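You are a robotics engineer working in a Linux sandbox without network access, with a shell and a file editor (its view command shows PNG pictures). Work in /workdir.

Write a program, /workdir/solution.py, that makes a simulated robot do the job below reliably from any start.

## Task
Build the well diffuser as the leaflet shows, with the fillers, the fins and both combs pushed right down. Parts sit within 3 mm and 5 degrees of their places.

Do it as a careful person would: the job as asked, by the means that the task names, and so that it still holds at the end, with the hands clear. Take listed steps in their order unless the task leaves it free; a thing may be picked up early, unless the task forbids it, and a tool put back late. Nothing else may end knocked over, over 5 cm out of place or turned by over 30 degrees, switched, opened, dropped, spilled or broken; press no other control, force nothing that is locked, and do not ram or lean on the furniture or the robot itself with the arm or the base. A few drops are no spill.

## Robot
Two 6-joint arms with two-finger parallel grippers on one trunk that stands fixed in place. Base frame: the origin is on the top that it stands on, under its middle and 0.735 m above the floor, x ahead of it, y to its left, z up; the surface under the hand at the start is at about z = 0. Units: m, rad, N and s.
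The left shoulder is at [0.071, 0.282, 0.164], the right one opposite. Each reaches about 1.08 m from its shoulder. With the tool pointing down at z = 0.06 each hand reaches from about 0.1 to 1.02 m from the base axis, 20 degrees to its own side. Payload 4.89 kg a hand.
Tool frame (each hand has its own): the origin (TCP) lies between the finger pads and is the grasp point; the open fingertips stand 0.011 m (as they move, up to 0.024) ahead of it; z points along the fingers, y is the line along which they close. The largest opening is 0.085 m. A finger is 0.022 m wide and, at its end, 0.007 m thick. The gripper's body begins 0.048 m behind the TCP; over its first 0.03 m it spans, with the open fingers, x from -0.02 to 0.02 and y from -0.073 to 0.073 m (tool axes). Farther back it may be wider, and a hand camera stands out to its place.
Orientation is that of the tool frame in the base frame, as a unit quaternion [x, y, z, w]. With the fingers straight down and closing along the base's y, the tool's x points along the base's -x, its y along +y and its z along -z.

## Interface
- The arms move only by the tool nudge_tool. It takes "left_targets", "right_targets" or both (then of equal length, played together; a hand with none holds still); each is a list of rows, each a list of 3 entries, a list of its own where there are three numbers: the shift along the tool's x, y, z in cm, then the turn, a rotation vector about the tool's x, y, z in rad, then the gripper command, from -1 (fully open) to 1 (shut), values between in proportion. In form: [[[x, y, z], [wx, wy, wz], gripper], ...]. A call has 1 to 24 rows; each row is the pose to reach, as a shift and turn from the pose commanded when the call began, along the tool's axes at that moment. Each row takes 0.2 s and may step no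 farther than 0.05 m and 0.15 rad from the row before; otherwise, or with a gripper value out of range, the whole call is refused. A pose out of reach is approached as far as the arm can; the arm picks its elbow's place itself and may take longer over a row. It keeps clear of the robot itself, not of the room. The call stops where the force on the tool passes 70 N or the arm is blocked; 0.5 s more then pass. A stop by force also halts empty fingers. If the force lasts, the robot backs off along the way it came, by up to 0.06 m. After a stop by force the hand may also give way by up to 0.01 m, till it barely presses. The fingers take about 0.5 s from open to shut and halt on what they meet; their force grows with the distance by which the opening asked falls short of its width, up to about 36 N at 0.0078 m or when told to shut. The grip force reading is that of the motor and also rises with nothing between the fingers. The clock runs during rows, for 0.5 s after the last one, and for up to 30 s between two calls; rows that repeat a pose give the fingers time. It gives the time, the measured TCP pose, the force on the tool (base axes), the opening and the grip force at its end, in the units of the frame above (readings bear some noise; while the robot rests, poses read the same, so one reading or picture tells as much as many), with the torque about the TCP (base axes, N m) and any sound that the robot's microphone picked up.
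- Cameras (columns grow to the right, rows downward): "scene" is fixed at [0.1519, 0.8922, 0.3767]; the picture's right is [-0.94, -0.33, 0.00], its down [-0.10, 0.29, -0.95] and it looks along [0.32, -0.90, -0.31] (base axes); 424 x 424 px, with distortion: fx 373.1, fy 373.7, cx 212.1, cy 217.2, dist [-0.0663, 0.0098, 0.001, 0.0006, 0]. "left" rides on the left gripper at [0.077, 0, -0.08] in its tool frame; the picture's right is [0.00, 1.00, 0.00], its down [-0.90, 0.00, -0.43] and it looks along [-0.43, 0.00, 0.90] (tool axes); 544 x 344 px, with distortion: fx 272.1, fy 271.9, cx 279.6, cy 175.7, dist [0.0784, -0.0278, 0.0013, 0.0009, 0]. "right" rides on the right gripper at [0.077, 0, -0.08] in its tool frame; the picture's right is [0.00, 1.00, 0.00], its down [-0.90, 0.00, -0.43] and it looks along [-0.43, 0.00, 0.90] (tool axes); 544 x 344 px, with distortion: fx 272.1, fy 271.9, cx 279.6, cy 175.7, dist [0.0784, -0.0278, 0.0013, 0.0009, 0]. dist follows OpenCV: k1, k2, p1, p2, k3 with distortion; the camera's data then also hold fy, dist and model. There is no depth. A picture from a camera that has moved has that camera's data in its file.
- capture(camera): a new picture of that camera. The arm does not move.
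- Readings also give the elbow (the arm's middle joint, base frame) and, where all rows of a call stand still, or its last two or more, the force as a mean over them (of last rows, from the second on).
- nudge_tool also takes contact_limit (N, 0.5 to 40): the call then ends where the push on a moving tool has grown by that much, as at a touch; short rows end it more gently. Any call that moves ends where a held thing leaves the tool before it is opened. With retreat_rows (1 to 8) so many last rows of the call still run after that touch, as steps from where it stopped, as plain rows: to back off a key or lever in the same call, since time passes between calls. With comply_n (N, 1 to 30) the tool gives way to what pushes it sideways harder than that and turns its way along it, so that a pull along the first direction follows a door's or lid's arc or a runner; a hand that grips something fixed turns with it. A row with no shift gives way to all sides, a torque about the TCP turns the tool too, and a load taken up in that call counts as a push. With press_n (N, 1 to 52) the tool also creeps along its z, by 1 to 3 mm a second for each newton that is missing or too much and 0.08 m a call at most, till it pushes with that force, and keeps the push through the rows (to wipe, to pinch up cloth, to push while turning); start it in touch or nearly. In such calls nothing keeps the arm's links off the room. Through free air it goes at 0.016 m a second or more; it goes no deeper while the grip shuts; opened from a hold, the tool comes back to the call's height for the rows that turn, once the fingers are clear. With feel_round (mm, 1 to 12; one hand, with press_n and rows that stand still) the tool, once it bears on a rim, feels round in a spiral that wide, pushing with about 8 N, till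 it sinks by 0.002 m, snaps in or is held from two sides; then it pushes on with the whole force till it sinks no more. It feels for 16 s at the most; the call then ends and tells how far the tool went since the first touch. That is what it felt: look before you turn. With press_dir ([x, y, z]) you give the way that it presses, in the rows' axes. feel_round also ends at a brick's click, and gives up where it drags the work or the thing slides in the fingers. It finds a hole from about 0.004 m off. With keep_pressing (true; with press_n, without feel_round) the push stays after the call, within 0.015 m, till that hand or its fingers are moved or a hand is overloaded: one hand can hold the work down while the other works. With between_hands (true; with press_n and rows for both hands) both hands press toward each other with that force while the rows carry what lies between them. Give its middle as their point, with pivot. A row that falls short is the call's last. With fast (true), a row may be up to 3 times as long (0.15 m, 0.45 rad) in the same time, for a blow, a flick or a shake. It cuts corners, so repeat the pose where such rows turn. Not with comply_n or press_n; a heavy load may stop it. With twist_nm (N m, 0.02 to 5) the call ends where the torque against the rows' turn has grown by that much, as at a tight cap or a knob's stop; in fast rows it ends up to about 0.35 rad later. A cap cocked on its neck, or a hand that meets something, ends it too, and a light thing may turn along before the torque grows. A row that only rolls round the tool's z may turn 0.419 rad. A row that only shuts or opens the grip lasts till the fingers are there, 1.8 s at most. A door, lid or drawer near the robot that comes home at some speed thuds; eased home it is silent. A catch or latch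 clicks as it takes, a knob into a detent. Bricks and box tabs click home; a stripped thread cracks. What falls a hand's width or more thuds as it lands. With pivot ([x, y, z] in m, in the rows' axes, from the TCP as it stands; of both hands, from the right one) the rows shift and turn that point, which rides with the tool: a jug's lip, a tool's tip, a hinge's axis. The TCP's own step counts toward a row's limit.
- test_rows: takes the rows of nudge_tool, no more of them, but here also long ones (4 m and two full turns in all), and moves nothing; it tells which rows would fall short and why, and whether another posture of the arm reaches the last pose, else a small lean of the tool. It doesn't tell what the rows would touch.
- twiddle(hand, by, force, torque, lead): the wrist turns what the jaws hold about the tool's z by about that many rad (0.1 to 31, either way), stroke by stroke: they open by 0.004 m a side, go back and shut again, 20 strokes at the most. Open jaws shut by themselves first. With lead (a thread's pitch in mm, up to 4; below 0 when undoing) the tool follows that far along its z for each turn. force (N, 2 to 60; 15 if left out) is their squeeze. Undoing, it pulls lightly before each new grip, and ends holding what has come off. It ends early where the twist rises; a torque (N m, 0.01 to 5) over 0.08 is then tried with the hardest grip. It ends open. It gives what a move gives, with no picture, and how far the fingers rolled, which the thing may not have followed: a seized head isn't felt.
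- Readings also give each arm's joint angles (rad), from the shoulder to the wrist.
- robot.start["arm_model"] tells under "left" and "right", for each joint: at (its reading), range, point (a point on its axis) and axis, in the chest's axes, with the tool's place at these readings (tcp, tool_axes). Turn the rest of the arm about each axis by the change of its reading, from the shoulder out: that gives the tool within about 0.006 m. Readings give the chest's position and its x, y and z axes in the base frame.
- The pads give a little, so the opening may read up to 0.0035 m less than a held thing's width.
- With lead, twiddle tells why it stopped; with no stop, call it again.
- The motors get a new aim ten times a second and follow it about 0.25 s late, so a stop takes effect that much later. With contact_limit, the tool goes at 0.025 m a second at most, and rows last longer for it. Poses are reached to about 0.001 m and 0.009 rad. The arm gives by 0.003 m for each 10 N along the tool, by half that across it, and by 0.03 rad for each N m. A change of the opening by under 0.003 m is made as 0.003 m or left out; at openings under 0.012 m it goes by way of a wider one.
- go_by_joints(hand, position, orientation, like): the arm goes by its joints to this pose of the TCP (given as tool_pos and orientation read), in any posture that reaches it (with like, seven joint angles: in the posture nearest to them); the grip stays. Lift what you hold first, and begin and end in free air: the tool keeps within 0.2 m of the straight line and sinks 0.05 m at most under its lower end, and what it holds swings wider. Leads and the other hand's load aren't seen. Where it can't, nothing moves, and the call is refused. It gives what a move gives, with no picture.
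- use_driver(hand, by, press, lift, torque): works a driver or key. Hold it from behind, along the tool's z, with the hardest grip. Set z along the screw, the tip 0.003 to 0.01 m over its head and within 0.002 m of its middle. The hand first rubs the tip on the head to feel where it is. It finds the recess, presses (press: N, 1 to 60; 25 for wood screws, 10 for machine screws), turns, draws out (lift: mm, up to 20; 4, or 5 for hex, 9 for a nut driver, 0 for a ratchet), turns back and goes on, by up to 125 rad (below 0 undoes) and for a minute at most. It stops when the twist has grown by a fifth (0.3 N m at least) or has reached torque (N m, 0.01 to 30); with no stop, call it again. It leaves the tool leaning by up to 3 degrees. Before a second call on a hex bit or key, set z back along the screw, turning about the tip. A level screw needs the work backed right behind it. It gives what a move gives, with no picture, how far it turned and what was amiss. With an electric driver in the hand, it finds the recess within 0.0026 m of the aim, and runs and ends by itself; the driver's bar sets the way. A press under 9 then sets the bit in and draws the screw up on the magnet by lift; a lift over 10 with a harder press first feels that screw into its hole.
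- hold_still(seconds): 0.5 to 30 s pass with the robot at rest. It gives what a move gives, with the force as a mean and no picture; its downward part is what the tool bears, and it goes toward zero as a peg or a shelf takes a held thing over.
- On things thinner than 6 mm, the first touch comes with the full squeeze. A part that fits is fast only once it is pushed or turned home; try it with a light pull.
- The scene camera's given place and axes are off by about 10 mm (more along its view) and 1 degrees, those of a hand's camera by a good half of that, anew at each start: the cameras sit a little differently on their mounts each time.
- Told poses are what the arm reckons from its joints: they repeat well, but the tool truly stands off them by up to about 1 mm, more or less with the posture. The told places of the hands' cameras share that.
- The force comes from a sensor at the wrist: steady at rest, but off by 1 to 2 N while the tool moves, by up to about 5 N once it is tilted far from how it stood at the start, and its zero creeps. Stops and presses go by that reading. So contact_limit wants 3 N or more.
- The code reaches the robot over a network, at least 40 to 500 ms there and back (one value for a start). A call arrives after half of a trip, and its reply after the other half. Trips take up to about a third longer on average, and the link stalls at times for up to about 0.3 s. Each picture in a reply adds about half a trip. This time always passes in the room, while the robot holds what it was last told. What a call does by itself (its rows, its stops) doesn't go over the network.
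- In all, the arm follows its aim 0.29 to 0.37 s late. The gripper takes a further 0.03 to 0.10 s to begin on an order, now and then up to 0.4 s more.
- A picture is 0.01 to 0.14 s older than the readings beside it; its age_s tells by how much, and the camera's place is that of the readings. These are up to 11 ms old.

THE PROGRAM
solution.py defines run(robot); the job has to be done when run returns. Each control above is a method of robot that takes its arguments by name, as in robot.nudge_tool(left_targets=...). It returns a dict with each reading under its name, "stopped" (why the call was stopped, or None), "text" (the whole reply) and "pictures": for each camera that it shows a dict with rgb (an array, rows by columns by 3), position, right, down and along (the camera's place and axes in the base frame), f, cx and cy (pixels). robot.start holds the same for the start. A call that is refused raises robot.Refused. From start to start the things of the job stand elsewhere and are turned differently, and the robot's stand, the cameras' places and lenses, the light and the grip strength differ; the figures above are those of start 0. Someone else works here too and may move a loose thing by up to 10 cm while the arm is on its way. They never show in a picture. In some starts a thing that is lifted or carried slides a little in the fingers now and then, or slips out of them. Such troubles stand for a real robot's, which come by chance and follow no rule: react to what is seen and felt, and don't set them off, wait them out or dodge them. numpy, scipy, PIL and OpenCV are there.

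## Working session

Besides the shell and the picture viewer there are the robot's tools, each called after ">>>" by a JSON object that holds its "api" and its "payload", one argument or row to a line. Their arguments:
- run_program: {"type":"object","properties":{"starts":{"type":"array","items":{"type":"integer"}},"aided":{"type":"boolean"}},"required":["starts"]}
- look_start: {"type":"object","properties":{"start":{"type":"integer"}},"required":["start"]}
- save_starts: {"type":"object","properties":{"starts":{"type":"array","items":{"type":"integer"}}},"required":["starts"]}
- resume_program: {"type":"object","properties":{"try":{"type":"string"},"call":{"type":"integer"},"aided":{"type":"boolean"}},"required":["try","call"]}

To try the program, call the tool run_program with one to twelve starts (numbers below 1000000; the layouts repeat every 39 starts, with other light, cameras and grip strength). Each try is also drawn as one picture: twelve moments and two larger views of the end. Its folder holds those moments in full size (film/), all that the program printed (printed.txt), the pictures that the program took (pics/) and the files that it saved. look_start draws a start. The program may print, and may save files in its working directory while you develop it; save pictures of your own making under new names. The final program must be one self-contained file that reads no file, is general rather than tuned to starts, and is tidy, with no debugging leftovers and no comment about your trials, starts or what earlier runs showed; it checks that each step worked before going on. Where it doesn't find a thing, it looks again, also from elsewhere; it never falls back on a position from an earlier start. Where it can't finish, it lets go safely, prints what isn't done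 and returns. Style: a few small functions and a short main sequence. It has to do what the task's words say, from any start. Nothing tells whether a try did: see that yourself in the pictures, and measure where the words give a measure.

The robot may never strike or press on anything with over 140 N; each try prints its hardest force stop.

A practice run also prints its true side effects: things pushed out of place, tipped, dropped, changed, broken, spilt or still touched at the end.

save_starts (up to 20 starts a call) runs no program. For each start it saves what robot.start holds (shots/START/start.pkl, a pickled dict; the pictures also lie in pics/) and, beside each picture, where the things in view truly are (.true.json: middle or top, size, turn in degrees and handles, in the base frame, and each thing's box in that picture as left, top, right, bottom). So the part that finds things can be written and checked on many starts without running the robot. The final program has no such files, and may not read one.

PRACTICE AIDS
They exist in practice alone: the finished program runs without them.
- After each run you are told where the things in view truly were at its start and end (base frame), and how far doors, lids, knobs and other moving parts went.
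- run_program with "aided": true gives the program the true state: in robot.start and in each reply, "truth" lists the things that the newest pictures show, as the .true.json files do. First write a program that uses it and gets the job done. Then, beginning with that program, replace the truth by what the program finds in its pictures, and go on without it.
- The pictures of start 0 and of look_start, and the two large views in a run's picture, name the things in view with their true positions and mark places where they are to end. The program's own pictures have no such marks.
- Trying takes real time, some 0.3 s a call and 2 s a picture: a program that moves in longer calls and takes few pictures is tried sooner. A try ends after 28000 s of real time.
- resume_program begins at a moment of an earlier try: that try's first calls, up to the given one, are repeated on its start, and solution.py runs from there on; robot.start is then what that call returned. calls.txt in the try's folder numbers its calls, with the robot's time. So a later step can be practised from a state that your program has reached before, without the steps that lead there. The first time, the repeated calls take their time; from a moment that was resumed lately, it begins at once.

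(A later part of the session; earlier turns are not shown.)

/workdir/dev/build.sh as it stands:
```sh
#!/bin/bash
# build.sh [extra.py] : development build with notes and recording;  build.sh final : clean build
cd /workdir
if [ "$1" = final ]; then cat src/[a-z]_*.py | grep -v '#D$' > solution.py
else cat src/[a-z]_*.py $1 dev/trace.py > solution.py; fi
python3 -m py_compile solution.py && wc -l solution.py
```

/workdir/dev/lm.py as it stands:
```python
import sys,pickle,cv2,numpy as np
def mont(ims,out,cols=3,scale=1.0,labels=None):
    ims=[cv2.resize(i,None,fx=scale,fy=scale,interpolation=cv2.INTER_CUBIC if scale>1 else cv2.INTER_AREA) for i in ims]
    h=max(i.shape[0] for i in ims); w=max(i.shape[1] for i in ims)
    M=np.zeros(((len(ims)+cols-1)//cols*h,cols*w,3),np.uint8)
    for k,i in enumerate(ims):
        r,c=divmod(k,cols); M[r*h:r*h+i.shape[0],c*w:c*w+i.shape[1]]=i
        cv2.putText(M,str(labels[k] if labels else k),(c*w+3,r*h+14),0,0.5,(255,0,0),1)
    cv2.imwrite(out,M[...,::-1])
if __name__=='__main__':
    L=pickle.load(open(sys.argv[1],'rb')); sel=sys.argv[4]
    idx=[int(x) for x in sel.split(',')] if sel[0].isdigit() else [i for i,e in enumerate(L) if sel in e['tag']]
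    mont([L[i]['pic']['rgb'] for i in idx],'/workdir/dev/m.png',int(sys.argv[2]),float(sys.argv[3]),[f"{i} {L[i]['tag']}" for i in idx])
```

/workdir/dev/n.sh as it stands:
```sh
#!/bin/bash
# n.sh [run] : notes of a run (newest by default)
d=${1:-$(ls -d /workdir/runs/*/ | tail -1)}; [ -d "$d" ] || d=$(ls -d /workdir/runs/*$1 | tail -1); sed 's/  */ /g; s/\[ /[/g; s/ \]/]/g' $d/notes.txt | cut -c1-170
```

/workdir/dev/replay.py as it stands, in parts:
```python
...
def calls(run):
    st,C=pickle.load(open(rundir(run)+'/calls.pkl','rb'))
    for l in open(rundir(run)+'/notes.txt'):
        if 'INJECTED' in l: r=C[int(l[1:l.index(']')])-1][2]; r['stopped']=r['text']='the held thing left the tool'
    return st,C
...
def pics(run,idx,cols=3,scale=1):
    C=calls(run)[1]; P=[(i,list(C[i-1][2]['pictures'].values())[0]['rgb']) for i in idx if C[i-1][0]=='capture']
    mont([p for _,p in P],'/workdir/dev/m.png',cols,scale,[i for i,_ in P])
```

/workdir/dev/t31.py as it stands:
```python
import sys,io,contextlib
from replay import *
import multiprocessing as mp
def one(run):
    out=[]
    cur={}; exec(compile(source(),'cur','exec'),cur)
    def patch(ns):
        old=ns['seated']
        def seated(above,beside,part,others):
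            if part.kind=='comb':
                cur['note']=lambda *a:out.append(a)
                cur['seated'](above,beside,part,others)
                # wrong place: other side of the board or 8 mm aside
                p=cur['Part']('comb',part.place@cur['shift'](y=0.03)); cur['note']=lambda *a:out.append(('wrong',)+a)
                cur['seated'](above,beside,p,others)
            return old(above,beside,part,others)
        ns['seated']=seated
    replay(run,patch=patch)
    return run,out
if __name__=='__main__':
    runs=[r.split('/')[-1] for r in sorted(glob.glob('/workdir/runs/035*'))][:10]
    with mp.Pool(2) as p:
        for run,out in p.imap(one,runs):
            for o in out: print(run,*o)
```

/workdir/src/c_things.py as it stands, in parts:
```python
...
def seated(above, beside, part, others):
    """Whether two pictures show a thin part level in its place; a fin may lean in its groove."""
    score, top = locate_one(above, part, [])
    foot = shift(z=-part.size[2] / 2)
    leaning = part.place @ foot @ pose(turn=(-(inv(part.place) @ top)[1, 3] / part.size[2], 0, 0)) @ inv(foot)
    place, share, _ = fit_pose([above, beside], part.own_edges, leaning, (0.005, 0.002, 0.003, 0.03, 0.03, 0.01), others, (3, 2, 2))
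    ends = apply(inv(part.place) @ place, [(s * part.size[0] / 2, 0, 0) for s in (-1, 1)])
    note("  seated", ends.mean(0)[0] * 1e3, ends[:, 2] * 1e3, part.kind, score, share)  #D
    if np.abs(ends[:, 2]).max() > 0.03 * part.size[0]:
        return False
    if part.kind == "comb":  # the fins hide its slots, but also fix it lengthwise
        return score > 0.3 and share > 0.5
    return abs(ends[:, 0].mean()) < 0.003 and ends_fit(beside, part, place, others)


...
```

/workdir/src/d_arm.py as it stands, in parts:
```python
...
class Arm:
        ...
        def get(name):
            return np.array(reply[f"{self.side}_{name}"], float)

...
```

```bash
kill -- -$(cat /tmp/bash_jobs.1000/8ee85a937a63/pid); sleep 3; cd /workdir/dev; sed -i 's/mp.Pool(2)/mp.Pool(2,maxtasksperchild=1)/; s/for o in out: print(run,\*o)/for o in out: print(run,*o,flush=True)/' t31.py; time OMP_NUM_THREADS=1 timeout 550 python3 t31.py
```

```text
035_start12   seated 0.1645364278107797 [-0.02 -0.25] comb 0.7617040872573853 0.8910505836575876
035_start12 wrong   seated 3.4332033945405627 [ 1.5  -2.07] comb 0.1651795357465744 0.1772853185595568
035_start12   seated -0.37472201441968167 [0.46 0.05] comb 0.7769907712936401 0.831081081081081
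035_start12 wrong   seated 1.0992824031078596 [-7.31 -0.09] comb 0.19398513436317444 0.23773584905660378
035_start13   seated 0.5446247588687947 [-0.08 -0.18] comb 0.7648768424987793 0.8888888888888888
035_start13 wrong   seated 0.36583917302140945 [-1.56  8.47] comb 0.17922547459602356 0.31088082901554404
035_start13   seated -1.1883341902961808 [0.6 0.3] comb 0.7757774591445923 0.8175182481751825
035_start13 wrong   seated -0.8235979225280632 [-0.89 -0.08] comb 0.154610738158226 0.17613636363636365
035_start14   seated -0.5278616189562657 [0.2  0.03] comb 0.738584041595459 0.9391634980988594
035_start14 wrong   seated 1.802270863008687 [5.13 1.16] comb 0.1672680675983429 0.14615384615384616
035_start14   seated 0.005234775231899302 [0.94 0.79] comb 0.75113445520401 0.9163987138263665
035_start14 wrong   seated 0.09538546345219667 [-5.07 -1.92] comb 0.12389171868562698 0.2948717948717949
035_start16   seated 0.7471411125651861 [ 0.   -1.21] comb 0.7793741226196289 0.9102040816326531
035_start16 wrong   seated -1.6027117940923263 [-2.72 -8.32] comb 0.25869855284690857 0.24438902743142144
035_start16   seated -0.1065522931840146 [0.28 0.22] comb 0.766022264957428 0.8451178451178452
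035_start16 wrong   seated 0.1502432045922819 [2.48 1.35] comb 0.1836806833744049 0.33867276887871856
035_start17   seated -0.06346519062036537 [0.81 0.14] comb 0.7700886130332947 0.8020477815699659
035_start17 wrong   seated -0.03750607692087904 [-0.42 -3.45] comb 0.18584197759628296 0.39746835443037976
035_start17   seated -0.6174688830747899 [-1.21  0.24] comb 0.7849625945091248 0.9109311740890689
035_start17 wrong   seated 0.24118696942501683 [-3.49 -5.7 ] comb 0.32891547679901123 0.44214876033057854
035_start18   seated -0.04318593185820285 [-0.6  -0.22] comb 0.7497918009757996 0.7752808988764045
035_start18 wrong   seated 0.32457407175168207 [ 1.19 -9.29] comb 0.2043025940656662 0.27205882352941174
035_start18   seated -0.8445800013514027 [0.58 0.43] comb 0.7131286859512329 0.7862318840579711
035_start18 wrong   seated -0.7026418403436319 [-2.91 -3.12] comb 0.31068336963653564 0.3673469387755102
035_start21   seated 0.21843871822679883 [-0.69 -0.18] comb 0.6355975270271301 0.9272030651340997
035_start21 wrong   seated 0.26769291555656105 [-0.98 -6.79] comb 0.2187901735305786 0.3346938775510204
035_start21   seated 0.8522377024783867 [-0.99  0.62] comb 0.6495079398155212 0.8286852589641435
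035_start21 wrong   seated -0.8919825065866194 [-3.71 -6.62] comb 0.1718938797712326 0.2852664576802508
Not finished: a fallen comb was not found. Still to go in: comb, comb
035_start23   seated -1.2853145091816787 [0.73 0.19] comb 0.6578561067581177 0.7681159420289855
035_start23 wrong   seated -1.1360578167597946 [-4.33 -1.46] comb 0.1824481338262558 0.27393617021276595
035_start23   seated -0.0012155223879650734 [0.37 0.27] comb 0.6578561067581177 0.7428571428571429
035_start23 wrong   seated -0.9774662191250338 [ 5.57 -4.82] comb 0.1824481338262558 0.3092269326683292
035_start25   seated -1.2268344879475812 [-0.14  0.3 ] comb 0.7449443936347961 0.915057915057915
035_start25 wrong   seated -0.5091411634235155 [ 9.7  -7.44] comb 0.1612558364868164 0.2638888888888889
035_start25   seated 0.1573113900734946 [ 0.44 -0.02] comb 0.7200350761413574 0.8945686900958466
035_start25 wrong   seated 0.9576897058707623 [ 3.03 -2.1 ] comb 0.21339812874794006 0.25868725868725867
035_start27   seated -0.2050963879763612 [-0.24  1.1 ] comb 0.7424847483634949 0.7934426229508197
035_start27 wrong   seated 1.0969268998082815 [ 1.79 -0.4 ] comb 0.15849199891090393 0.23786407766990292
035_start27   seated 0.36620582270907587 [-0.23  0.07] comb 0.7820076942443848 0.8714285714285714
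035_start27 wrong   seated 1.5282790022876358 [-11.07  -6.02] comb 0.17509634792804718 0.2619047619047619
real	2m48.157s
user	4m56.175s
sys	0m6.519s
```

```bash
cd /workdir/dev; sed -i 's/return score > 0.3 and share > 0.5$/return score > 0.45 and share > 0.55/' ../src/c_things.py; ./build.sh
```

```text
1574 solution.py
```

>>> {"api": "run_program", "payload": {
  "starts": [7,9,28,29,30,31,33,34,36,37,38],
  "aided": true
}}

```text
start 7: the program ran to its end; ended at 1003 s after 661 calls; force stops 0; side effects: none; picture: runs/036_start7/film.png
truly, at the start (base frame, m): grooved backboard middle [0.291, -0.005, 0.016], turned 94.0 degrees; low well filler middle [0.134, -0.13, 0.012], turned -73.0 degrees; low well filler middle [0.226, -0.256, 0.012], turned -105.0 degrees; middling well filler middle [0.257, -0.333, 0.018], turned 91.0 degrees; middling well filler middle [0.475, -0.303, 0.018], turned 176.0 degrees; high well filler middle [0.365, -0.231, 0.024], turned -82.0 degrees; plywood fin middle [0.3, 0.429, 0.045], turned -6.0 degrees; plywood fin middle [0.297, 0.401, 0.045], turned -6.0 degrees; plywood fin middle [0.295, 0.374, 0.045], turned -6.0 degrees; plywood fin middle [0.292, 0.346, 0.045], turned -6.0 degrees; plywood fin middle [0.289, 0.318, 0.045], turned -6.0 degrees; plywood fin middle [0.287, 0.29, 0.045], turned -6.0 degrees; plywood fin middle [0.284, 0.262, 0.045], turned -6.0 degrees; plywood fin middle [0.281, 0.234, 0.045], turned -6.0 degrees; walnut comb middle [0.368, -0.425, 0.04], turned -21.0 degrees; walnut comb middle [0.355, -0.458, 0.04], turned -21.0 degrees
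truly, at the end (base frame, m): grooved backboard middle [0.288, -0.002, 0.016], turned 93.0 degrees; low well filler middle [0.293, -0.103, 0.03], turned -87.0 degrees; low well filler middle [0.283, 0.1, 0.03], turned -87.0 degrees; middling well filler middle [0.289, -0.036, 0.036], turned 93.0 degrees; middling well filler middle [0.286, 0.032, 0.036], turned 93.0 degrees; high well filler middle [0.287, -0.002, 0.042], turned -87.0 degrees; plywood fin middle [0.282, 0.118, 0.045], turned 3.0 degrees; plywood fin middle [0.284, 0.084, 0.045], turned 3.0 degrees; plywood fin middle [0.285, 0.05, 0.045], turned 3.0 degrees; plywood fin middle [0.287, 0.016, 0.045], turned 3.0 degrees; plywood fin middle [0.289, -0.018, 0.045], turned 3.0 degrees; plywood fin middle [0.29, -0.052, 0.045], turned 3.0 degrees; plywood fin middle [0.292, -0.086, 0.045], turned 3.0 degrees; plywood fin middle [0.294, -0.12, 0.045], turned 3.0 degrees; walnut comb middle [0.342, 0.001, 0.05], turned 93.0 degrees; walnut comb middle [0.234, -0.004, 0.05], turned 93.0 degrees

start 9: the program ran to its end; ended at 999 s after 631 calls; force stops 0; side effects: none; picture: runs/036_start9/film.png
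truly, at the start (base frame, m): grooved backboard middle [0.333, -0.001, 0.016], turned -86.0 degrees; middling well filler middle [0.21, -0.321, 0.018], turned -85.0 degrees; middling well filler middle [0.355, -0.21, 0.018], turned -101.0 degrees; high well filler middle [0.397, -0.285, 0.024], turned -80.0 degrees; plywood fin middle [0.389, 0.403, 0.045], turned 19.0 degrees; plywood fin middle [0.398, 0.377, 0.045], turned 19.0 degrees; plywood fin middle [0.408, 0.351, 0.045], turned 19.0 degrees; plywood fin middle [0.417, 0.324, 0.045], turned 19.0 degrees; plywood fin middle [0.426, 0.298, 0.045], turned 19.0 degrees; plywood fin middle [0.436, 0.271, 0.045], turned 19.0 degrees; plywood fin middle [0.445, 0.245, 0.045], turned 19.0 degrees; plywood fin middle [0.454, 0.219, 0.045], turned 19.0 degrees; walnut comb middle [0.304, -0.419, 0.04], turned 25.0 degrees; walnut comb middle [0.319, -0.452, 0.04], turned 25.0 degrees; leaflet middle [0.598, -0.096, 0.133], turned -96.0 degrees; slotted fin holder middle [0.422, 0.311, 0.013], turned -71.0 degrees
truly, at the end (base frame, m): grooved backboard middle [0.332, -0.001, 0.016], turned -86.0 degrees; low well filler middle [0.325, 0.101, 0.03], turned -86.0 degrees; middling well filler middle [0.329, 0.033, 0.036], turned -86.0 degrees; high well filler middle [0.331, -0.001, 0.042], turned -86.0 degrees; plywood fin middle [0.324, 0.118, 0.045], turned 4.0 degrees; plywood fin middle [0.326, 0.084, 0.045], turned 4.0 degrees; plywood fin middle [0.329, 0.05, 0.045], turned 4.0 degrees; plywood fin middle [0.331, 0.016, 0.045], turned 4.0 degrees; plywood fin middle [0.333, -0.018, 0.045], turned 4.0 degrees; plywood fin middle [0.336, -0.052, 0.045], turned 4.0 degrees; plywood fin middle [0.338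, -0.086, 0.045], turned 4.0 degrees; plywood fin middle [0.34, -0.12, 0.045], turned 4.0 degrees; walnut comb middle [0.386, 0.003, 0.05], turned -86.0 degrees; walnut comb middle [0.278, -0.004, 0.05], turned -86.0 degrees; maple sample middle [0.289, -0.794, 0.008], turned -102.0 degrees; walnut sample middle [0.195, -0.738, 0.008], turned -93.0 degrees

start 28: the program ran to its end; ended at 1291 s after 913 calls; force stops 0; side effects: none; picture: runs/036_start28/film.png
truly, at the start (base frame, m): grooved backboard middle [0.268, 0.141, 0.016], turned 8.0 degrees; low well filler middle [0.343, -0.028, 0.012], turned -62.0 degrees; low well filler middle [0.162, -0.066, 0.012], turned -75.0 degrees; middling well filler middle [0.158, -0.173, 0.018], turned -94.0 degrees; middling well filler middle [0.444, -0.11, 0.018], turned -98.0 degrees; high well filler middle [0.409, -0.242, 0.024], turned -82.0 degrees; plywood fin middle [0.473, 0.515, 0.045], turned -9.0 degrees; plywood fin middle [0.469, 0.487, 0.045], turned -9.0 degrees; plywood fin middle [0.464, 0.46, 0.045], turned -9.0 degrees; plywood fin middle [0.459, 0.432, 0.045], turned -9.0 degrees; plywood fin middle [0.455, 0.404, 0.045], turned -9.0 degrees; plywood fin middle [0.45, 0.377, 0.045], turned -9.0 degrees; plywood fin middle [0.446, 0.349, 0.045], turned -9.0 degrees; plywood fin middle [0.441, 0.322, 0.045], turned -9.0 degrees; walnut comb middle [0.302, -0.32, 0.04], turned -9.0 degrees; walnut comb middle [0.297, -0.356, 0.04], turned -9.0 degrees
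truly, at the end (base frame, m): grooved backboard middle [0.267, 0.145, 0.016], turned 7.0 degrees; low well filler middle [0.166, 0.131, 0.03], turned -172.0 degrees; low well filler middle [0.368, 0.158, 0.03], turned 7.0 degrees; middling well filler middle [0.301, 0.149, 0.036], turned 7.0 degrees; middling well filler middle [0.234, 0.14, 0.036], turned 8.0 degrees; high well filler middle [0.267, 0.144, 0.042], turned 7.0 degrees; plywood fin middle [0.385, 0.161, 0.045], turned -82.0 degrees; plywood fin middle [0.351, 0.156, 0.045], turned -82.0 degrees; plywood fin middle [0.318, 0.152, 0.045], turned -82.0 degrees; plywood fin middle [0.284, 0.147, 0.045], turned -82.0 degrees; plywood fin middle [0.25, 0.143, 0.045], turned -82.0 degrees; plywood fin middle [0.217, 0.138, 0.045], turned -82.0 degrees; plywood fin middle [0.183, 0.134, 0.045], turned -82.0 degrees; plywood fin middle [0.149, 0.129, 0.045], turned -82.0 degrees; walnut comb middle [0.274, 0.091, 0.05], turned 8.0 degrees; walnut comb middle [0.26, 0.198, 0.05], turned -172.0 degrees

start 29: the program ran to its end; ended at 1097 s after 725 calls; force stops 0; side effects: none; picture: runs/036_start29/film.png
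truly, at the start (base frame, m): grooved backboard middle [0.222, 0.041, 0.016], turned 138.0 degrees; low well filler middle [0.218, -0.139, 0.012], turned -91.0 degrees; low well filler middle [0.241, -0.233, 0.012], turned -120.0 degrees; middling well filler middle [0.118, -0.258, 0.018], turned -127.0 degrees; middling well filler middle [0.385, -0.162, 0.018], turned -105.0 degrees; plywood fin middle [0.412, 0.415, 0.045], turned -29.0 degrees; plywood fin middle [0.398, 0.391, 0.045], turned -29.0 degrees; plywood fin middle [0.384, 0.366, 0.045], turned -29.0 degrees; plywood fin middle [0.371, 0.342, 0.045], turned -29.0 degrees; plywood fin middle [0.357, 0.317, 0.045], turned -29.0 degrees; plywood fin middle [0.343, 0.293, 0.045], turned -29.0 degrees; plywood fin middle [0.33, 0.268, 0.045], turned -29.0 degrees; plywood fin middle [0.316, 0.244, 0.045], turned -29.0 degrees; walnut comb middle [0.336, -0.349, 0.04], turned -17.0 degrees; walnut comb middle [0.325, -0.384, 0.04], turned -17.0 degrees; leaflet middle [0.598, 0.019, 0.133], turned -93.0 degrees
truly, at the end (base frame, m): grooved backboard middle [0.222, 0.041, 0.016], turned 138.0 degrees; low well filler middle [0.298, -0.027, 0.03], turned -42.0 degrees; low well filler middle [0.146, 0.109, 0.03], turned -42.0 degrees; middling well filler middle [0.197, 0.064, 0.036], turned 138.0 degrees; middling well filler middle [0.247, 0.018, 0.036], turned -42.0 degrees; high well filler middle [0.222, 0.041, 0.042], turned -42.0 degrees; plywood fin middle [0.134, 0.121, 0.045], turned -132.0 degrees; plywood fin middle [0.159, 0.098, 0.045], turned -132.0 degrees; plywood fin middle [0.184, 0.075, 0.045], turned -132.0 degrees; plywood fin middle [0.209, 0.053, 0.045], turned -132.0 degrees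; plywood fin middle [0.235, 0.03, 0.045], turned -132.0 degrees; plywood fin middle [0.26, 0.007, 0.045], turned -132.0 degrees; plywood fin middle [0.285, -0.016, 0.045], turned -132.0 degrees; plywood fin middle [0.311, -0.038, 0.045], turned -132.0 degrees; walnut comb middle [0.258, 0.081, 0.05], turned 138.0 degrees; walnut comb middle [0.186, 0.001, 0.05], turned 138.0 degrees

start 30: the program ran to its end; ended at 1065 s after 613 calls; force stops 0; side effects: none; picture: runs/036_start30/film.png
truly, at the start (base frame, m): grooved backboard middle [0.213, 0.116, 0.016], turned -90.0 degrees; low well filler middle [0.411, 0.013, 0.012], turned -90.0 degrees; low well filler middle [0.188, -0.07, 0.012], turned -109.0 degrees; middling well filler middle [0.273, -0.232, 0.018], turned -86.0 degrees; middling well filler middle [0.458, -0.067, 0.018], turned -82.0 degrees; high well filler middle [0.424, -0.218, 0.024], turned -128.0 degrees; plywood fin middle [0.418, 0.42, 0.045], turned -8.0 degrees; plywood fin middle [0.414, 0.393, 0.045], turned -8.0 degrees; plywood fin middle [0.41, 0.365, 0.045], turned -8.0 degrees; plywood fin middle [0.406, 0.337, 0.045], turned -8.0 degrees; plywood fin middle [0.402, 0.31, 0.045], turned -8.0 degrees; plywood fin middle [0.398, 0.282, 0.045], turned -8.0 degrees; plywood fin middle [0.394, 0.254, 0.045], turned -8.0 degrees; plywood fin middle [0.39, 0.227, 0.045], turned -8.0 degrees; walnut comb middle [0.424, -0.329, 0.04], turned 19.0 degrees; walnut comb middle [0.436, -0.363, 0.04], turned 19.0 degrees
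truly, at the end (base frame, m): grooved backboard middle [0.208, 0.116, 0.016], turned -93.0 degrees; low well filler middle [0.214, 0.218, 0.03], turned -93.0 degrees; low well filler middle [0.203, 0.013, 0.03], turned -93.0 degrees; middling well filler middle [0.21, 0.15, 0.036], turned -93.0 degrees; middling well filler middle [0.207, 0.081, 0.036], turned -93.0 degrees; high well filler middle [0.209, 0.116, 0.042], turned -93.0 degrees; plywood fin middle [0.215, 0.235, 0.045], turned -3.0 degrees; plywood fin middle [0.213, 0.201, 0.045], turned -3.0 degrees; plywood fin middle [0.211, 0.166, 0.045], turned -3.0 degrees; plywood fin middle [0.21, 0.133, 0.045], turned -3.0 degrees; plywood fin middle [0.208, 0.099, 0.045], turned -3.0 degrees; plywood fin middle [0.206, 0.064, 0.045], turned -3.0 degrees; plywood fin middle [0.204, 0.031, 0.045], turned -3.0 degrees; plywood fin middle [0.202, -0.005, 0.045], turned -3.0 degrees; walnut comb middle [0.262, 0.106, 0.082], turned 87.0 degrees; walnut comb middle [0.436, -0.363, 0.04], turned 19.0 degrees
Not finished: a comb does not go in. Still to go in: comb, comb

start 31: the program ran to its end; ended at 1086 s after 646 calls; force stops 0; side effects: none; picture: runs/036_start31/film.png
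truly, at the start (base frame, m): grooved backboard middle [0.314, 0.114, 0.016], turned -152.0 degrees; low well filler middle [0.217, -0.08, 0.012], turned -76.0 degrees; low well filler middle [0.344, -0.14, 0.012], turned -89.0 degrees; middling well filler middle [0.214, -0.231, 0.018], turned -84.0 degrees; middling well filler middle [0.441, -0.064, 0.018], turned -81.0 degrees; high well filler middle [0.521, -0.198, 0.024], turned -96.0 degrees; plywood fin middle [0.342, 0.512, 0.045], turned -4.0 degrees; plywood fin middle [0.34, 0.484, 0.045], turned -4.0 degrees; plywood fin middle [0.339, 0.456, 0.045], turned -4.0 degrees; plywood fin middle [0.337, 0.428, 0.045], turned -4.0 degrees; plywood fin middle [0.335, 0.4, 0.045], turned -4.0 degrees; plywood fin middle [0.333, 0.372, 0.045], turned -4.0 degrees; plywood fin middle [0.331, 0.344, 0.045], turned -4.0 degrees; plywood fin middle [0.329, 0.316, 0.045], turned -4.0 degrees; walnut comb middle [0.294, -0.304, 0.04], turned -2.0 degrees; walnut comb middle [0.293, -0.34, 0.04], turned -2.0 degrees
truly, at the end (base frame, m): grooved backboard middle [0.312, 0.118, 0.016], turned -152.0 degrees; low well filler middle [0.223, 0.069, 0.03], turned 28.0 degrees; low well filler middle [0.402, 0.166, 0.03], turned 28.0 degrees; middling well filler middle [0.343, 0.134, 0.036], turned 28.0 degrees; middling well filler middle [0.283, 0.102, 0.036], turned 28.0 degrees; high well filler middle [0.313, 0.118, 0.042], turned 28.0 degrees; plywood fin middle [0.418, 0.175, 0.045], turned -62.0 degrees; plywood fin middle [0.388, 0.158, 0.045], turned -62.0 degrees; plywood fin middle [0.358, 0.142, 0.045], turned -62.0 degrees; plywood fin middle [0.328, 0.126, 0.045], turned -62.0 degrees; plywood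 fin middle [0.298, 0.11, 0.045], turned -62.0 degrees; plywood fin middle [0.268, 0.094, 0.045], turned -62.0 degrees; plywood fin middle [0.238, 0.078, 0.045], turned -62.0 degrees; plywood fin middle [0.208, 0.061, 0.045], turned -62.0 degrees; walnut comb middle [0.339, 0.07, 0.05], turned 28.0 degrees; walnut comb middle [0.288, 0.165, 0.05], turned -152.0 degrees

start 33: the program ran to its end; ended at 909 s after 678 calls; force stops 0; side effects: none; picture: runs/036_start33/film.png
truly, at the start (base frame, m): grooved backboard middle [0.351, 0.073, 0.016], turned 176.0 degrees; low well filler middle [0.237, -0.134, 0.012], turned -104.0 degrees; low well filler middle [0.196, -0.21, 0.012], turned -95.0 degrees; middling well filler middle [0.263, -0.274, 0.018], turned -95.0 degrees; middling well filler middle [0.408, -0.075, 0.018], turned -105.0 degrees; high well filler middle [0.488, -0.189, 0.024], turned 119.0 degrees; plywood fin middle [0.363, 0.4, 0.045], turned -20.0 degrees; plywood fin middle [0.353, 0.374, 0.045], turned -20.0 degrees; plywood fin middle [0.344, 0.348, 0.045], turned -20.0 degrees; plywood fin middle [0.335, 0.321, 0.045], turned -20.0 degrees; plywood fin middle [0.325, 0.295, 0.045], turned -20.0 degrees; plywood fin middle [0.316, 0.268, 0.045], turned -20.0 degrees; plywood fin middle [0.306, 0.242, 0.045], turned -20.0 degrees; plywood fin middle [0.297, 0.216, 0.045], turned -20.0 degrees; walnut comb middle [0.397, -0.379, 0.04], turned 19.0 degrees; walnut comb middle [0.409, -0.413, 0.04], turned 19.0 degrees
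truly, at the end (base frame, m): grooved backboard middle [0.353, 0.072, 0.016], turned 176.0 degrees; low well filler middle [0.454, 0.065, 0.03], turned -4.0 degrees; low well filler middle [0.251, 0.079, 0.03], turned -4.0 degrees; middling well filler middle [0.319, 0.075, 0.036], turned -4.0 degrees; middling well filler middle [0.386, 0.07, 0.036], turned -4.0 degrees; high well filler middle [0.353, 0.072, 0.042], turned 176.0 degrees; plywood fin middle [0.234, 0.08, 0.045], turned -94.0 degrees; plywood fin middle [0.268, 0.078, 0.045], turned -94.0 degrees; plywood fin middle [0.302, 0.076, 0.045], turned -94.0 degrees; plywood fin middle [0.336, 0.074, 0.045], turned -94.0 degrees; plywood fin middle [0.37, 0.072, 0.045], turned -94.0 degrees; plywood fin middle [0.404, 0.069, 0.045], turned -94.0 degrees; plywood fin middle [0.437, 0.067, 0.045], turned -94.0 degrees; plywood fin middle [0.471, 0.065, 0.045], turned -94.0 degrees; walnut comb middle [0.356, 0.126, 0.05], turned -4.0 degrees; walnut comb middle [0.349, 0.018, 0.05], turned -4.0 degrees

start 34: the program ran to its end; ended at 878 s after 614 calls; force stops 0; side effects: none; picture: runs/036_start34/film.png
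truly, at the start (base frame, m): grooved backboard middle [0.309, 0.103, 0.016], turned 0.0 degrees; low well filler middle [0.225, -0.036, 0.012], turned 124.0 degrees; low well filler middle [0.216, -0.116, 0.012], turned -102.0 degrees; middling well filler middle [0.312, -0.224, 0.018], turned -92.0 degrees; middling well filler middle [0.377, -0.117, 0.018], turned -75.0 degrees; high well filler middle [0.44, -0.219, 0.024], turned -107.0 degrees; plywood fin middle [0.371, 0.46, 0.045], turned -25.0 degrees; plywood fin middle [0.359, 0.435, 0.045], turned -25.0 degrees; plywood fin middle [0.347, 0.409, 0.045], turned -25.0 degrees; plywood fin middle [0.335, 0.384, 0.045], turned -25.0 degrees; plywood fin middle [0.323, 0.359, 0.045], turned -25.0 degrees; plywood fin middle [0.311, 0.333, 0.045], turned -25.0 degrees; plywood fin middle [0.3, 0.308, 0.045], turned -25.0 degrees; plywood fin middle [0.288, 0.282, 0.045], turned -25.0 degrees; walnut comb middle [0.294, -0.306, 0.04], turned -15.0 degrees; walnut comb middle [0.285, -0.34, 0.04], turned -15.0 degrees
truly, at the end (base frame, m): grooved backboard middle [0.31, 0.103, 0.016], turned 0.0 degrees; low well filler middle [0.207, 0.103, 0.03], turned 0.0 degrees; low well filler middle [0.411, 0.103, 0.03], turned 0.0 degrees; middling well filler middle [0.343, 0.103, 0.036], turned 0.0 degrees; middling well filler middle [0.275, 0.103, 0.036], turned 0.0 degrees; high well filler middle [0.309, 0.103, 0.042], turned 0.0 degrees; plywood fin middle [0.428, 0.103, 0.045], turned -90.0 degrees; plywood fin middle [0.394, 0.103, 0.045], turned -90.0 degrees; plywood fin middle [0.36, 0.103, 0.045], turned -90.0 degrees; plywood fin middle [0.326, 0.103, 0.045], turned -90.0 degrees; plywood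 fin middle [0.292, 0.103, 0.045], turned -90.0 degrees; plywood fin middle [0.258, 0.103, 0.045], turned -90.0 degrees; plywood fin middle [0.224, 0.103, 0.045], turned -90.0 degrees; plywood fin middle [0.19, 0.103, 0.045], turned -90.0 degrees; walnut comb middle [0.31, 0.049, 0.05], turned -180.0 degrees; walnut comb middle [0.309, 0.157, 0.05], turned 0.0 degrees

start 36: the program ran to its end; ended at 999 s after 799 calls; force stops 0; side effects: none; picture: runs/036_start36/film.png
truly, at the start (base frame, m): grooved backboard middle [0.343, 0.027, 0.016], turned -75.0 degrees; low well filler middle [0.167, -0.047, 0.012], turned 82.0 degrees; low well filler middle [0.158, -0.207, 0.012], turned -71.0 degrees; middling well filler middle [0.193, -0.275, 0.018], turned -94.0 degrees; middling well filler middle [0.403, -0.165, 0.018], turned -90.0 degrees; high well filler middle [0.4, -0.222, 0.024], turned -86.0 degrees; plywood fin middle [0.346, 0.461, 0.045], turned -12.0 degrees; plywood fin middle [0.339, 0.434, 0.045], turned -12.0 degrees; plywood fin middle [0.333, 0.407, 0.045], turned -12.0 degrees; plywood fin middle [0.327, 0.379, 0.045], turned -12.0 degrees; plywood fin middle [0.321, 0.352, 0.045], turned -12.0 degrees; plywood fin middle [0.315, 0.325, 0.045], turned -12.0 degrees; plywood fin middle [0.309, 0.297, 0.045], turned -12.0 degrees; plywood fin middle [0.303, 0.27, 0.045], turned -12.0 degrees; walnut comb middle [0.341, -0.386, 0.04], turned -33.0 degrees; walnut comb middle [0.321, -0.416, 0.04], turned -33.0 degrees
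truly, at the end (base frame, m): grooved backboard middle [0.341, 0.026, 0.016], turned -76.0 degrees; low well filler middle [0.316, 0.124, 0.03], turned -76.0 degrees; middling well filler middle [0.333, 0.058, 0.036], turned -76.0 degrees; high well filler middle [0.341, 0.025, 0.042], turned -76.0 degrees; plywood fin middle [0.312, 0.14, 0.045], turned 14.0 degrees; plywood fin middle [0.32, 0.107, 0.045], turned 14.0 degrees; plywood fin middle [0.329, 0.074, 0.045], turned 14.0 degrees; plywood fin middle [0.337, 0.041, 0.045], turned 14.0 degrees; plywood fin middle [0.345, 0.008, 0.045], turned 14.0 degrees; plywood fin middle [0.354, -0.025, 0.045], turned 14.0 degrees; plywood fin middle [0.362, -0.058, 0.045], turned 14.0 degrees; plywood fin middle [0.371, -0.091, 0.045], turned 14.0 degrees; walnut comb middle [0.289, 0.012, 0.05], turned 104.0 degrees; two-inch tile block middle [0.335, 0.763, 0.025], turned -97.0 degrees; three-inch tile block middle [0.413, 0.756, 0.038], turned -96.0 degrees; one-inch tile block middle [0.348, 0.846, 0.013], turned -104.0 degrees

start 37: the program ran to its end; ended at 1010 s after 661 calls; force stops 0; side effects: none; picture: runs/036_start37/film.png
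truly, at the start (base frame, m): grooved backboard middle [0.221, 0.021, 0.016], turned 170.0 degrees; low well filler middle [0.237, -0.126, 0.012], turned -78.0 degrees; low well filler middle [0.249, -0.21, 0.012], turned -71.0 degrees; middling well filler middle [0.066, -0.244, 0.018], turned -63.0 degrees; middling well filler middle [0.475, -0.22, 0.018], turned -81.0 degrees; high well filler middle [0.314, -0.297, 0.024], turned -96.0 degrees; plywood fin middle [0.289, 0.425, 0.045], turned 3.0 degrees; plywood fin middle [0.291, 0.397, 0.045], turned 3.0 degrees; plywood fin middle [0.293, 0.369, 0.045], turned 3.0 degrees; plywood fin middle [0.294, 0.341, 0.045], turned 3.0 degrees; plywood fin middle [0.296, 0.313, 0.045], turned 3.0 degrees; plywood fin middle [0.298, 0.285, 0.045], turned 3.0 degrees; plywood fin middle [0.299, 0.257, 0.045], turned 3.0 degrees; plywood fin middle [0.301, 0.229, 0.045], turned 3.0 degrees; walnut comb middle [0.34, -0.362, 0.04], turned 1.0 degrees; walnut comb middle [0.341, -0.398, 0.04], turned 1.0 degrees
truly, at the end (base frame, m): grooved backboard middle [0.221, 0.02, 0.016], turned 171.0 degrees; low well filler middle [0.321, 0.003, 0.03], turned -9.0 degrees; low well filler middle [0.12, 0.036, 0.03], turned -9.0 degrees; middling well filler middle [0.254, 0.014, 0.036], turned -9.0 degrees; middling well filler middle [0.187, 0.025, 0.036], turned -9.0 degrees; high well filler middle [0.221, 0.02, 0.042], turned -9.0 degrees; plywood fin middle [0.104, 0.04, 0.045], turned -99.0 degrees; plywood fin middle [0.137, 0.034, 0.045], turned 81.0 degrees; plywood fin middle [0.171, 0.028, 0.045], turned -99.0 degrees; plywood fin middle [0.204, 0.023, 0.045], turned -99.0 degrees; plywood fin middle [0.238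, 0.017, 0.045], turned -99.0 degrees; plywood fin middle [0.271, 0.012, 0.045], turned -99.0 degrees; plywood fin middle [0.305, 0.006, 0.045], turned -99.0 degrees; plywood fin middle [0.338, 0.0, 0.045], turned -99.0 degrees; walnut comb middle [0.23, 0.073, 0.05], turned 171.0 degrees; walnut comb middle [0.212, -0.033, 0.05], turned -9.0 degrees

start 38: the program ran to its end; ended at 794 s after 603 calls; force stops 0; side effects: none; picture: runs/036_start38/film.png
truly, at the start (base frame, m): grooved backboard middle [0.279, 0.101, 0.016], turned -93.0 degrees; low well filler middle [0.169, -0.095, 0.012], turned -102.0 degrees; middling well filler middle [0.283, -0.22, 0.018], turned -95.0 degrees; middling well filler middle [0.432, -0.097, 0.018], turned -80.0 degrees; high well filler middle [0.43, -0.179, 0.024], turned -84.0 degrees; plywood fin middle [0.453, 0.509, 0.045], turned -34.0 degrees; plywood fin middle [0.437, 0.486, 0.045], turned -34.0 degrees; plywood fin middle [0.421, 0.463, 0.045], turned -34.0 degrees; plywood fin middle [0.406, 0.439, 0.045], turned -34.0 degrees; plywood fin middle [0.39, 0.416, 0.045], turned -34.0 degrees; plywood fin middle [0.375, 0.393, 0.045], turned -34.0 degrees; plywood fin middle [0.359, 0.37, 0.045], turned -34.0 degrees; plywood fin middle [0.344, 0.346, 0.045], turned -34.0 degrees; walnut comb middle [0.305, -0.287, 0.04], turned -10.0 degrees; walnut comb middle [0.299, -0.322, 0.04], turned -10.0 degrees; leaflet middle [0.615, 0.055, 0.133], turned -92.0 degrees
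truly, at the end (base frame, m): grooved backboard middle [0.274, 0.101, 0.016], turned -92.0 degrees; low well filler middle [0.27, -0.001, 0.03], turned -92.0 degrees; low well filler middle [0.278, 0.203, 0.03], turned -92.0 degrees; middling well filler middle [0.275, 0.135, 0.036], turned -92.0 degrees; middling well filler middle [0.272, 0.067, 0.036], turned -92.0 degrees; high well filler middle [0.274, 0.101, 0.042], turned -92.0 degrees; plywood fin middle [0.279, 0.22, 0.045], turned -2.0 degrees; plywood fin middle [0.277, 0.186, 0.045], turned -2.0 degrees; plywood fin middle [0.276, 0.152, 0.045], turned -2.0 degrees; plywood fin middle [0.275, 0.118, 0.045], turned -2.0 degrees; plywood fin middle [0.273, 0.084, 0.045], turned -2.0 degrees; plywood fin middle [0.272, 0.05, 0.045], turned -2.0 degrees; plywood fin middle [0.27, 0.016, 0.045], turned -2.0 degrees; plywood fin middle [0.269, -0.018, 0.045], turned -2.0 degrees; walnut comb middle [0.328, 0.099, 0.05], turned -92.0 degrees; walnut comb middle [0.22, 0.103, 0.05], turned 88.0 degrees
```

```bash
cd /workdir/dev; python3 g.py 036 | cut -c1-190; ./n.sh 036_start30 | awk -F'[][]' '$2>=520' | cut -c1-160
```

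```text
036_start28 takes 21 ends>=0.68 seat [1.36 1.3  1.1  0.83 0.9 ] board>=0.66 inhand [1.3  0.64 0.7 ] arms lrrrrrrrllllllllllrrr 
     [86] TEXT stopped in row 7 (right hand): the held thing left the tool; the commanded pose is now the measured one
     [86] DROPPED low filler [0.235 0.016 0.105]
     [116] stray 1.19 [ 0.235 -0.072 0.012] [ 0. -0. -1.]
     [154] stray 1.24 [ 0.285 -0.156 0.012] [ 0. 0. -1.]
     [167] TEXT stopped in row 17 (right hand): the held thing left the tool; the commanded pose is now the measured one
     [167] DROPPED low filler [ 0.331 -0.097 0.158]
     [193] stray 1.23 [ 0.271 -0.164 0.012] [ 0. -0. 1.]
     [276] TEXT heard: thud
     [276] TEXT stopped in row 14 (right hand): the held thing left the tool; the commanded pose is now the measured one
     [276] DROPPED high filler [0.309 0.037 0.165]
     [306] stray 1.13 [ 0.325 -0.012 0.024] [ 0. -0. 1.]
     [321] TEXT stopped in row 6 (left hand): the held thing left the tool; the commanded pose is now the measured one
     [321] DROPPED high filler [0.298 0.06 0.146]
     [347] stray 1.23 [ 0.321 -0.036 0.015] [0. 1. 0.]
     [834] TEXT stopped in row 5 (right hand): the held thing left the tool; the commanded pose is now the measured one
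     [834] DROPPED comb [ 0.36 -0.347 0.202]
     [861] stray 0.934 [ 0.314 -0.358 0.04 ] [-0.003 0.002 1. ]
036_start29 takes 17 ends>=0.65 seat [0.64 1.3  1.5  0.81 0.92] board>=0.73 inhand [1.9 0.6 0.7] arms rrrrrrlllllllllrr 
     [144] TEXT heard: thud
     [144] TEXT stopped in row 8 (right hand): the held thing left the tool; the commanded pose is now the measured one
     [144] DROPPED middling filler [ 0.099 -0.104 0.155]
     [170] stray 1.26 [ 0.087 -0.194 0.015] [-0. -1. -0.]
     [464] TEXT stopped in row 4 (left hand): the held thing left the tool; the commanded pose is now the measured one
     [464] DROPPED fin [0.367 0.358 0.194]
     [490] stray 0.846 [0.38 0.368 0.046] [ 0.002 -0.005 1. ]
036_start30 takes 15 ends>=0.53 seat [0.89 2.1  1.3  0.81 0.86] board>=0.60 inhand [1.6  0.3  0.71] arms rlrrrrllllllllr Not finished: a comb does not go in. Still to go in: comb, comb
     [72] felt False off [-0.1 0.3 -2.8] [-3. 2.1 4. ]
     [168] TEXT stopped in row 1 (right hand): the held thing left the tool; the commanded pose is now the measured one
     [168] DROPPED high filler [ 0.424 -0.218 0.096]
     [194] stray 1.18 [ 0.424 -0.218 0.024] [-0. 0. 1.]
     [572] felt False off [ 0.7 1.1 31.1] [-0.3 -0.9 2.4]
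     [584] felt False off [ 0.4 0. 30.3] [-0.6 -2. 3.2]
     [595] felt False off [ 0.1 0.3 31.3] [-1.2 -0.1 2.6]
     [607] felt False off [ 0. 0.2 31.4] [-1.2 -1.1 2.4]
036_start31 takes 16 ends>=0.69 seat [1.49 1.9  2.1  0.82 0.9 ] board>=0.63 inhand [1.   0.46 0.76] arms rrrrrlllllllllrr 
     [308] TEXT stopped in row 3 (left hand): the held thing left the tool; the commanded pose is now the measured one
     [308] DROPPED fin [0.32 0.401 0.117]
     [334] stray 0.891 [0.335 0.4 0.046] [-0.002 -0.004 1. ]
036_start33 takes 17 ends>=0.68 seat [1.53 1.1  1.5  0.81 0.9 ] board>=0.50 inhand [0.78 0.86 0.42] arms rrrrrlllllllllrrr 
     [298] TEXT stopped in row 3 (left hand): the held thing left the tool; the commanded pose is now the measured one
     [298] DROPPED fin [0.31 0.3 0.118]
     [324] stray 0.836 [0.325 0.296 0.045] [0.003 0.044 0.999]
     [554] felt False off [-0.6 -0.7 4.5] [ 2.2 -0.7 -1.6]
     [606] TEXT stopped in row 5 (right hand): the held thing left the tool; the commanded pose is now the measured one
     [606] DROPPED comb [ 0.35 -0.406 0.204]
     [632] stray 0.998 [ 0.404 -0.416 0.04 ] [-0.001 -0.001 1. ]
036_start34 takes 15 ends>=0.77 seat [0.89 1.5  0.81 0.79 0.92] board>=0.58 inhand [0.56 0.52 0.56] arms lrrrrllllllllrl 
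036_start36 takes 18 ends>=0.71 seat [1.88 1.1  1.2  0.81 0.96] board>=0.71 inhand [1.2 0.6 2.9] arms rrllrlrlllllllllrr 
     [129] TEXT stopped in row 10 (left hand): the held thing left the tool; the commanded pose is now the measured one
     [129] DROPPED low filler [ 0.24 -0.018 0.106]
     [159] stray 1.25 [0.166 0.05 0.012] [ 0. -0. 1.]
     [188] stray 1.21 [0.167 0.05 0.012] [0. 0. 1.]
     [502] TEXT stopped in row 5 (left hand): the held thing left the tool; the commanded pose is now the measured one
     [502] DROPPED fin [0.318 0.354 0.203]
     [528] stray 0.871 [0.324 0.38 0.045] [-0.002 -0.004 1. ]
036_start37 takes 16 ends>=0.61 seat [2.05 1.4  1.2  0.78 0.9 ] board>=0.71 inhand [1.1  0.42 0.51] arms rrlrrlllllllllrr 
     [180] felt False off [ 0.4 1.1 -1.4] [-0.3 -0.2 2.4]
036_start38 takes 15 ends>=0.67 seat [1.24 1.3  1.4  0.81 0.89] board>=0.75 inhand [0.79 0.77 0.45] arms rrrrrllllllllrr 
036_start7 takes 16 ends>=0.74 seat [1.3  1.5  1.4  0.81 0.93] board>=0.66 inhand [1.1  0.72 0.2 ] arms rrlrrrllllllllrr 
     [94] TEXT heard: thud
     [94] TEXT stopped in row 16 (right hand): the held thing left the tool; the commanded pose is now the measured one
     [94] DROPPED low filler [0.322 0.099 0.1 ]
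     [124] stray 0.949 [0.283 0.075 0.03 ] [-0.014 -0.003 1. ]
     [622] felt False off [ 5.6 0.2 26.2] [-1.4 0.2 0.5]
036_start9 takes 16 ends>=0.58 seat [1.09 1.1  0.85 0.8  0.93] board>=0.74 inhand [0.32 0.7  0.58] arms rlrrrrllllllllrr 
[521] push 11.5 -> [0.5 -1.3 3.8] [-0.3 0.4 0.1]
[521] rested [0.333 0.684 -0.469] [3.9 -2.1 1.6] [0.5 -1.3 3.8]
[522] board 0.719 outline 3 [0.054 -0.187] 0.649
[522] true in hand [-1.6 0.2 -0.] tilt 0
[527] fed True left 4.5
[528] lowered True off [-0.961 0.057 0.574] [-1. -1.8 1.1]
[530] push 9.5 -> [-0.5 -0.5 0.6] [0. 0.1 0.1]
[530] pushed False off [-1.2 -0. 0.1] [-0.5 -0.5 0.6]
[533] leans [4, 4]
[533] board 0.654 outline 1 [-0.34 0.69] 2.3
[538] seated -0.0874 [-2.1 0.5] fin 0.797 0.649
[538] ends 0.532
[543] == comb right at [0.428 -0.328 0.04] grip 0 [-0.068 0. 0.036] 1.22e-16
[551] part comb 0.762 0.819 [0.1 0.1 1.1] [-4.1 0.9] 0.985
[551] ends 0.766
[555] pinch True [0.862 0.196 0.616] [-0.5 -0.7 -0.2]
[556] gripped 0.0061
[561] board 0.796 outline 3 [0.2 -1.3] 5.49
[561] true in hand [-0.162 0.152 -0.376] tilt 0
[565] push 11.2 -> [-0.6 -0.5 1.6] [0. 0.1 0.]
[565] rested [-0.408 -0.193 0.076] [1.4 -0.1 -1.7] [-0.6 -0.5 1.6]
[566] board 0.654 outline 9 [0.498 0.409] 1.54
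[566] true in hand [-0.543 -0.098 -0.002] tilt 0
[570] lowered True off [0.7 1. 31.5] [-1. -0.9 0.9]
[572] push 6.7 -> [-0.3 -0.9 2.4] [0. 0.1 0.1]
[572] felt False off [0.7 1.1 31.1] [-0.3 -0.9 2.4]
[574] board 0.814 outline 3 [0.6 -1.1] -11.4
[574] true in hand [-0.282 0.098 0.011] tilt 0
[578] push 12 -> [-0.6 0.2 1.2] [0. 0.1 0.]
[578] rested [0.124 -0.43 -0.553] [-2.8 1.7 8.2] [-0.6 0.2 1.2]
[579] board 0.596 outline 9 [-0. 2.1] 12.6
[579] true in hand [-0.877 -0.526 0.002] tilt 0
[582] lowered True off [0.5 0.3 47.3] [-0.5 -0.5 -0.4]
[584] push 7.4 -> [-0.6 -2. 3.2] [0.1 0.1 0.1]
[584] felt False off [0.4 0. 30.3] [-0.6 -2. 3.2]
[586] board 0.818 outline 6 [0.045 -0.482] -14.2
[586] true in hand [-1.1 -0.9 0.5] tilt 0
[590] push 12 -> [-1.1 -1.4 4.7] [0. 0.1 0.]
[590] rested [0.068 0.217 -0.922] [-4.1 -2. -17.4] [-1.1 -1.4 4.7]
[591] board 0.659 outline 9 [0.262 0.033] -2.23
[591] true in hand [-0.914 -0.441 -0.003] tilt 0
[593] lowered True off [0.6 0.4 31.7] [-0.6 -0.6 0.7]
[595] push 6.7 -> [-1.2 -0.1 2.6] [0. -0.5 0.1]
[595] felt False off [0.1 0.3 31.3] [-1.2 -0.1 2.6]
[597] board 0.762 outline 3 [-0.622 0.278] -5.12
[597] true in hand [-0.128 0.192 -0.189] tilt 1
[601] push 10.7 -> [0.5 -0.7 3.1] [-0.3 0. 0.]
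[601] rested [0.025 -0.454 -0.348] [4.3 1.9 -6.4] [0.5 -0.7 3.1]
[602] board 0.664 outline 11 [-3.7 0.6] 2.45
[602] true in hand [-1. -0.5 -0.] tilt 0
[605] lowered True off [0.6 0.4 31.8] [-0.7 -0.4 1.4]
[607] push 7.2 -> [-1.2 -1.1 2.4] [-0.1 0.3 0.1]
[607] felt False off [0. 0.2 31.4] [-1.2 -1.1 2.4]
```

```bash
cd /workdir/dev; cat trace.py | head -90; cat > t32.py <<'E'
from replay import *
st,C=calls('036_start30')
for i in (533,561,566,574,579,591,602):
    n,kw,r=C[i-1]
    T=r.get('truth')
    if i==533: print(T[0])
    B=[t for t in T if 'backboard' in t['name']][0]
    a=np.radians(B['turn']) if 'turn' in B else 0
    print(i,B)
    R=np.array([[np.cos(a),np.sin(a)],[-np.sin(a),np.cos(a)]])
    for t in T:
        if 'fin' in t['name'] and 'holder' not in t['name'] or 'comb' in t['name']:
            print('   ',t['name'],R@(np.array(t['middle'][:2])-B['middle'][:2])*1e3,t['middle'][2]*1e3,t.get('turn'),t.get('tilt'))
pics('036_start30',[533,536,561,566,574,579],2,1.5)
E
python3 t32.py
```

```text
import pickle as _pk, zlib as _z, traceback as _tb
_run = run
_CALLS = []; _NOTES = []; _ECHO = False
def note(*a):
    def f(x):
        if isinstance(x, np.ndarray): return np.array2string(x, precision=3 if np.abs(x).max() < 1.0 and x.size<4 else 1, suppress_small=True)
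        if isinstance(x, (float, np.floating)): return '%.3g' % x
        return str(x)
    _NOTES.append(' '.join(['[%d]' % len(_CALLS), *map(f, a)]))
    if _ECHO: print(_NOTES[-1])
def truth(arm, held):
    T = [t for t in _CALLS[-1][2].get('truth', []) if held.kind.split()[-1] in t['name']]
    if T:
        t = min(T, key=lambda t: np.linalg.norm(t['centre'] - arm.tool[:3, 3])); P = arm.tool @ held.place
        note('true in hand', apply(inv(P), t['centre']) * 1e3, 'tilt', t['tilt'])
def leans(arm):
    note('leans', [t['tilt'] for t in _CALLS[-1][2].get('truth', []) if t['name'] == 'plywood fin' and t['tilt']])
class _Proxy:
    def __init__(self, robot): self._r = robot; self.start = robot.start; self.Refused = robot.Refused
    def __getattr__(self, name):
        def call(**kw):
            try: r = getattr(self._r, name)(**kw)
            except self.Refused as e:
                _CALLS.append((name, kw, ('refused', str(e)))); note('REFUSED', name, str(e)[:150]); raise
            _CALLS.append((name, kw, r))
            t = r.get('text', '')
            for line in t.split('\n'):
                if any(w in line for w in ('sound', 'thud', 'click', 'left the', 'slipped', 'heard')): note('TEXT', line[:200])
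            return r
        return call
def run(robot):
    try: _run(_Proxy(robot))
    except Exception: print(_tb.format_exc())
    finally: open('notes.txt', 'w').write('\n'.join(_NOTES) + '\n'); _pk.dump((robot.start, _CALLS), open('calls.pkl', 'wb'))
def true_stray(part):
    T = [t for c in _CALLS[-8:] if isinstance(c[2], dict) for t in c[2].get('truth', []) if part.kind in t['name'].replace(' well', '')]
    if T:
        t = min(T, key=lambda t: np.linalg.norm(t['centre'] - part.place[:3, 3]))
        note('true stray off', (t['centre'] - part.place[:3, 3]) * 1e3, 'tilt', t['tilt'], 'mine %.0f' % np.degrees(np.arccos(np.clip(part.place[2, 2], -1, 1))), t['foot_top_z'])
{'name': 'grooved backboard', 'centre': [0.21, 0.117, 0.016], 'size': [0.276, 0.152, 0.032], 'yaw': -92.0, 'tilt': 0, 'foot_top_z': [0.0, 0.032]}
533 {'name': 'grooved backboard', 'centre': [0.21, 0.117, 0.016], 'size': [0.276, 0.152, 0.032], 'yaw': -92.0, 'tilt': 0, 'foot_top_z': [0.0, 0.032]}Traceback (most recent call last):
  File "/workdir/dev/t32.py", line 13, in <module>
    print('   ',t['name'],R@(np.array(t['middle'][:2])-B['middle'][:2])*1e3,t['middle'][2]*1e3,t.get('turn'),t.get('tilt'))
                                      ~^^^^^^^^^^
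KeyError: 'middle'
```

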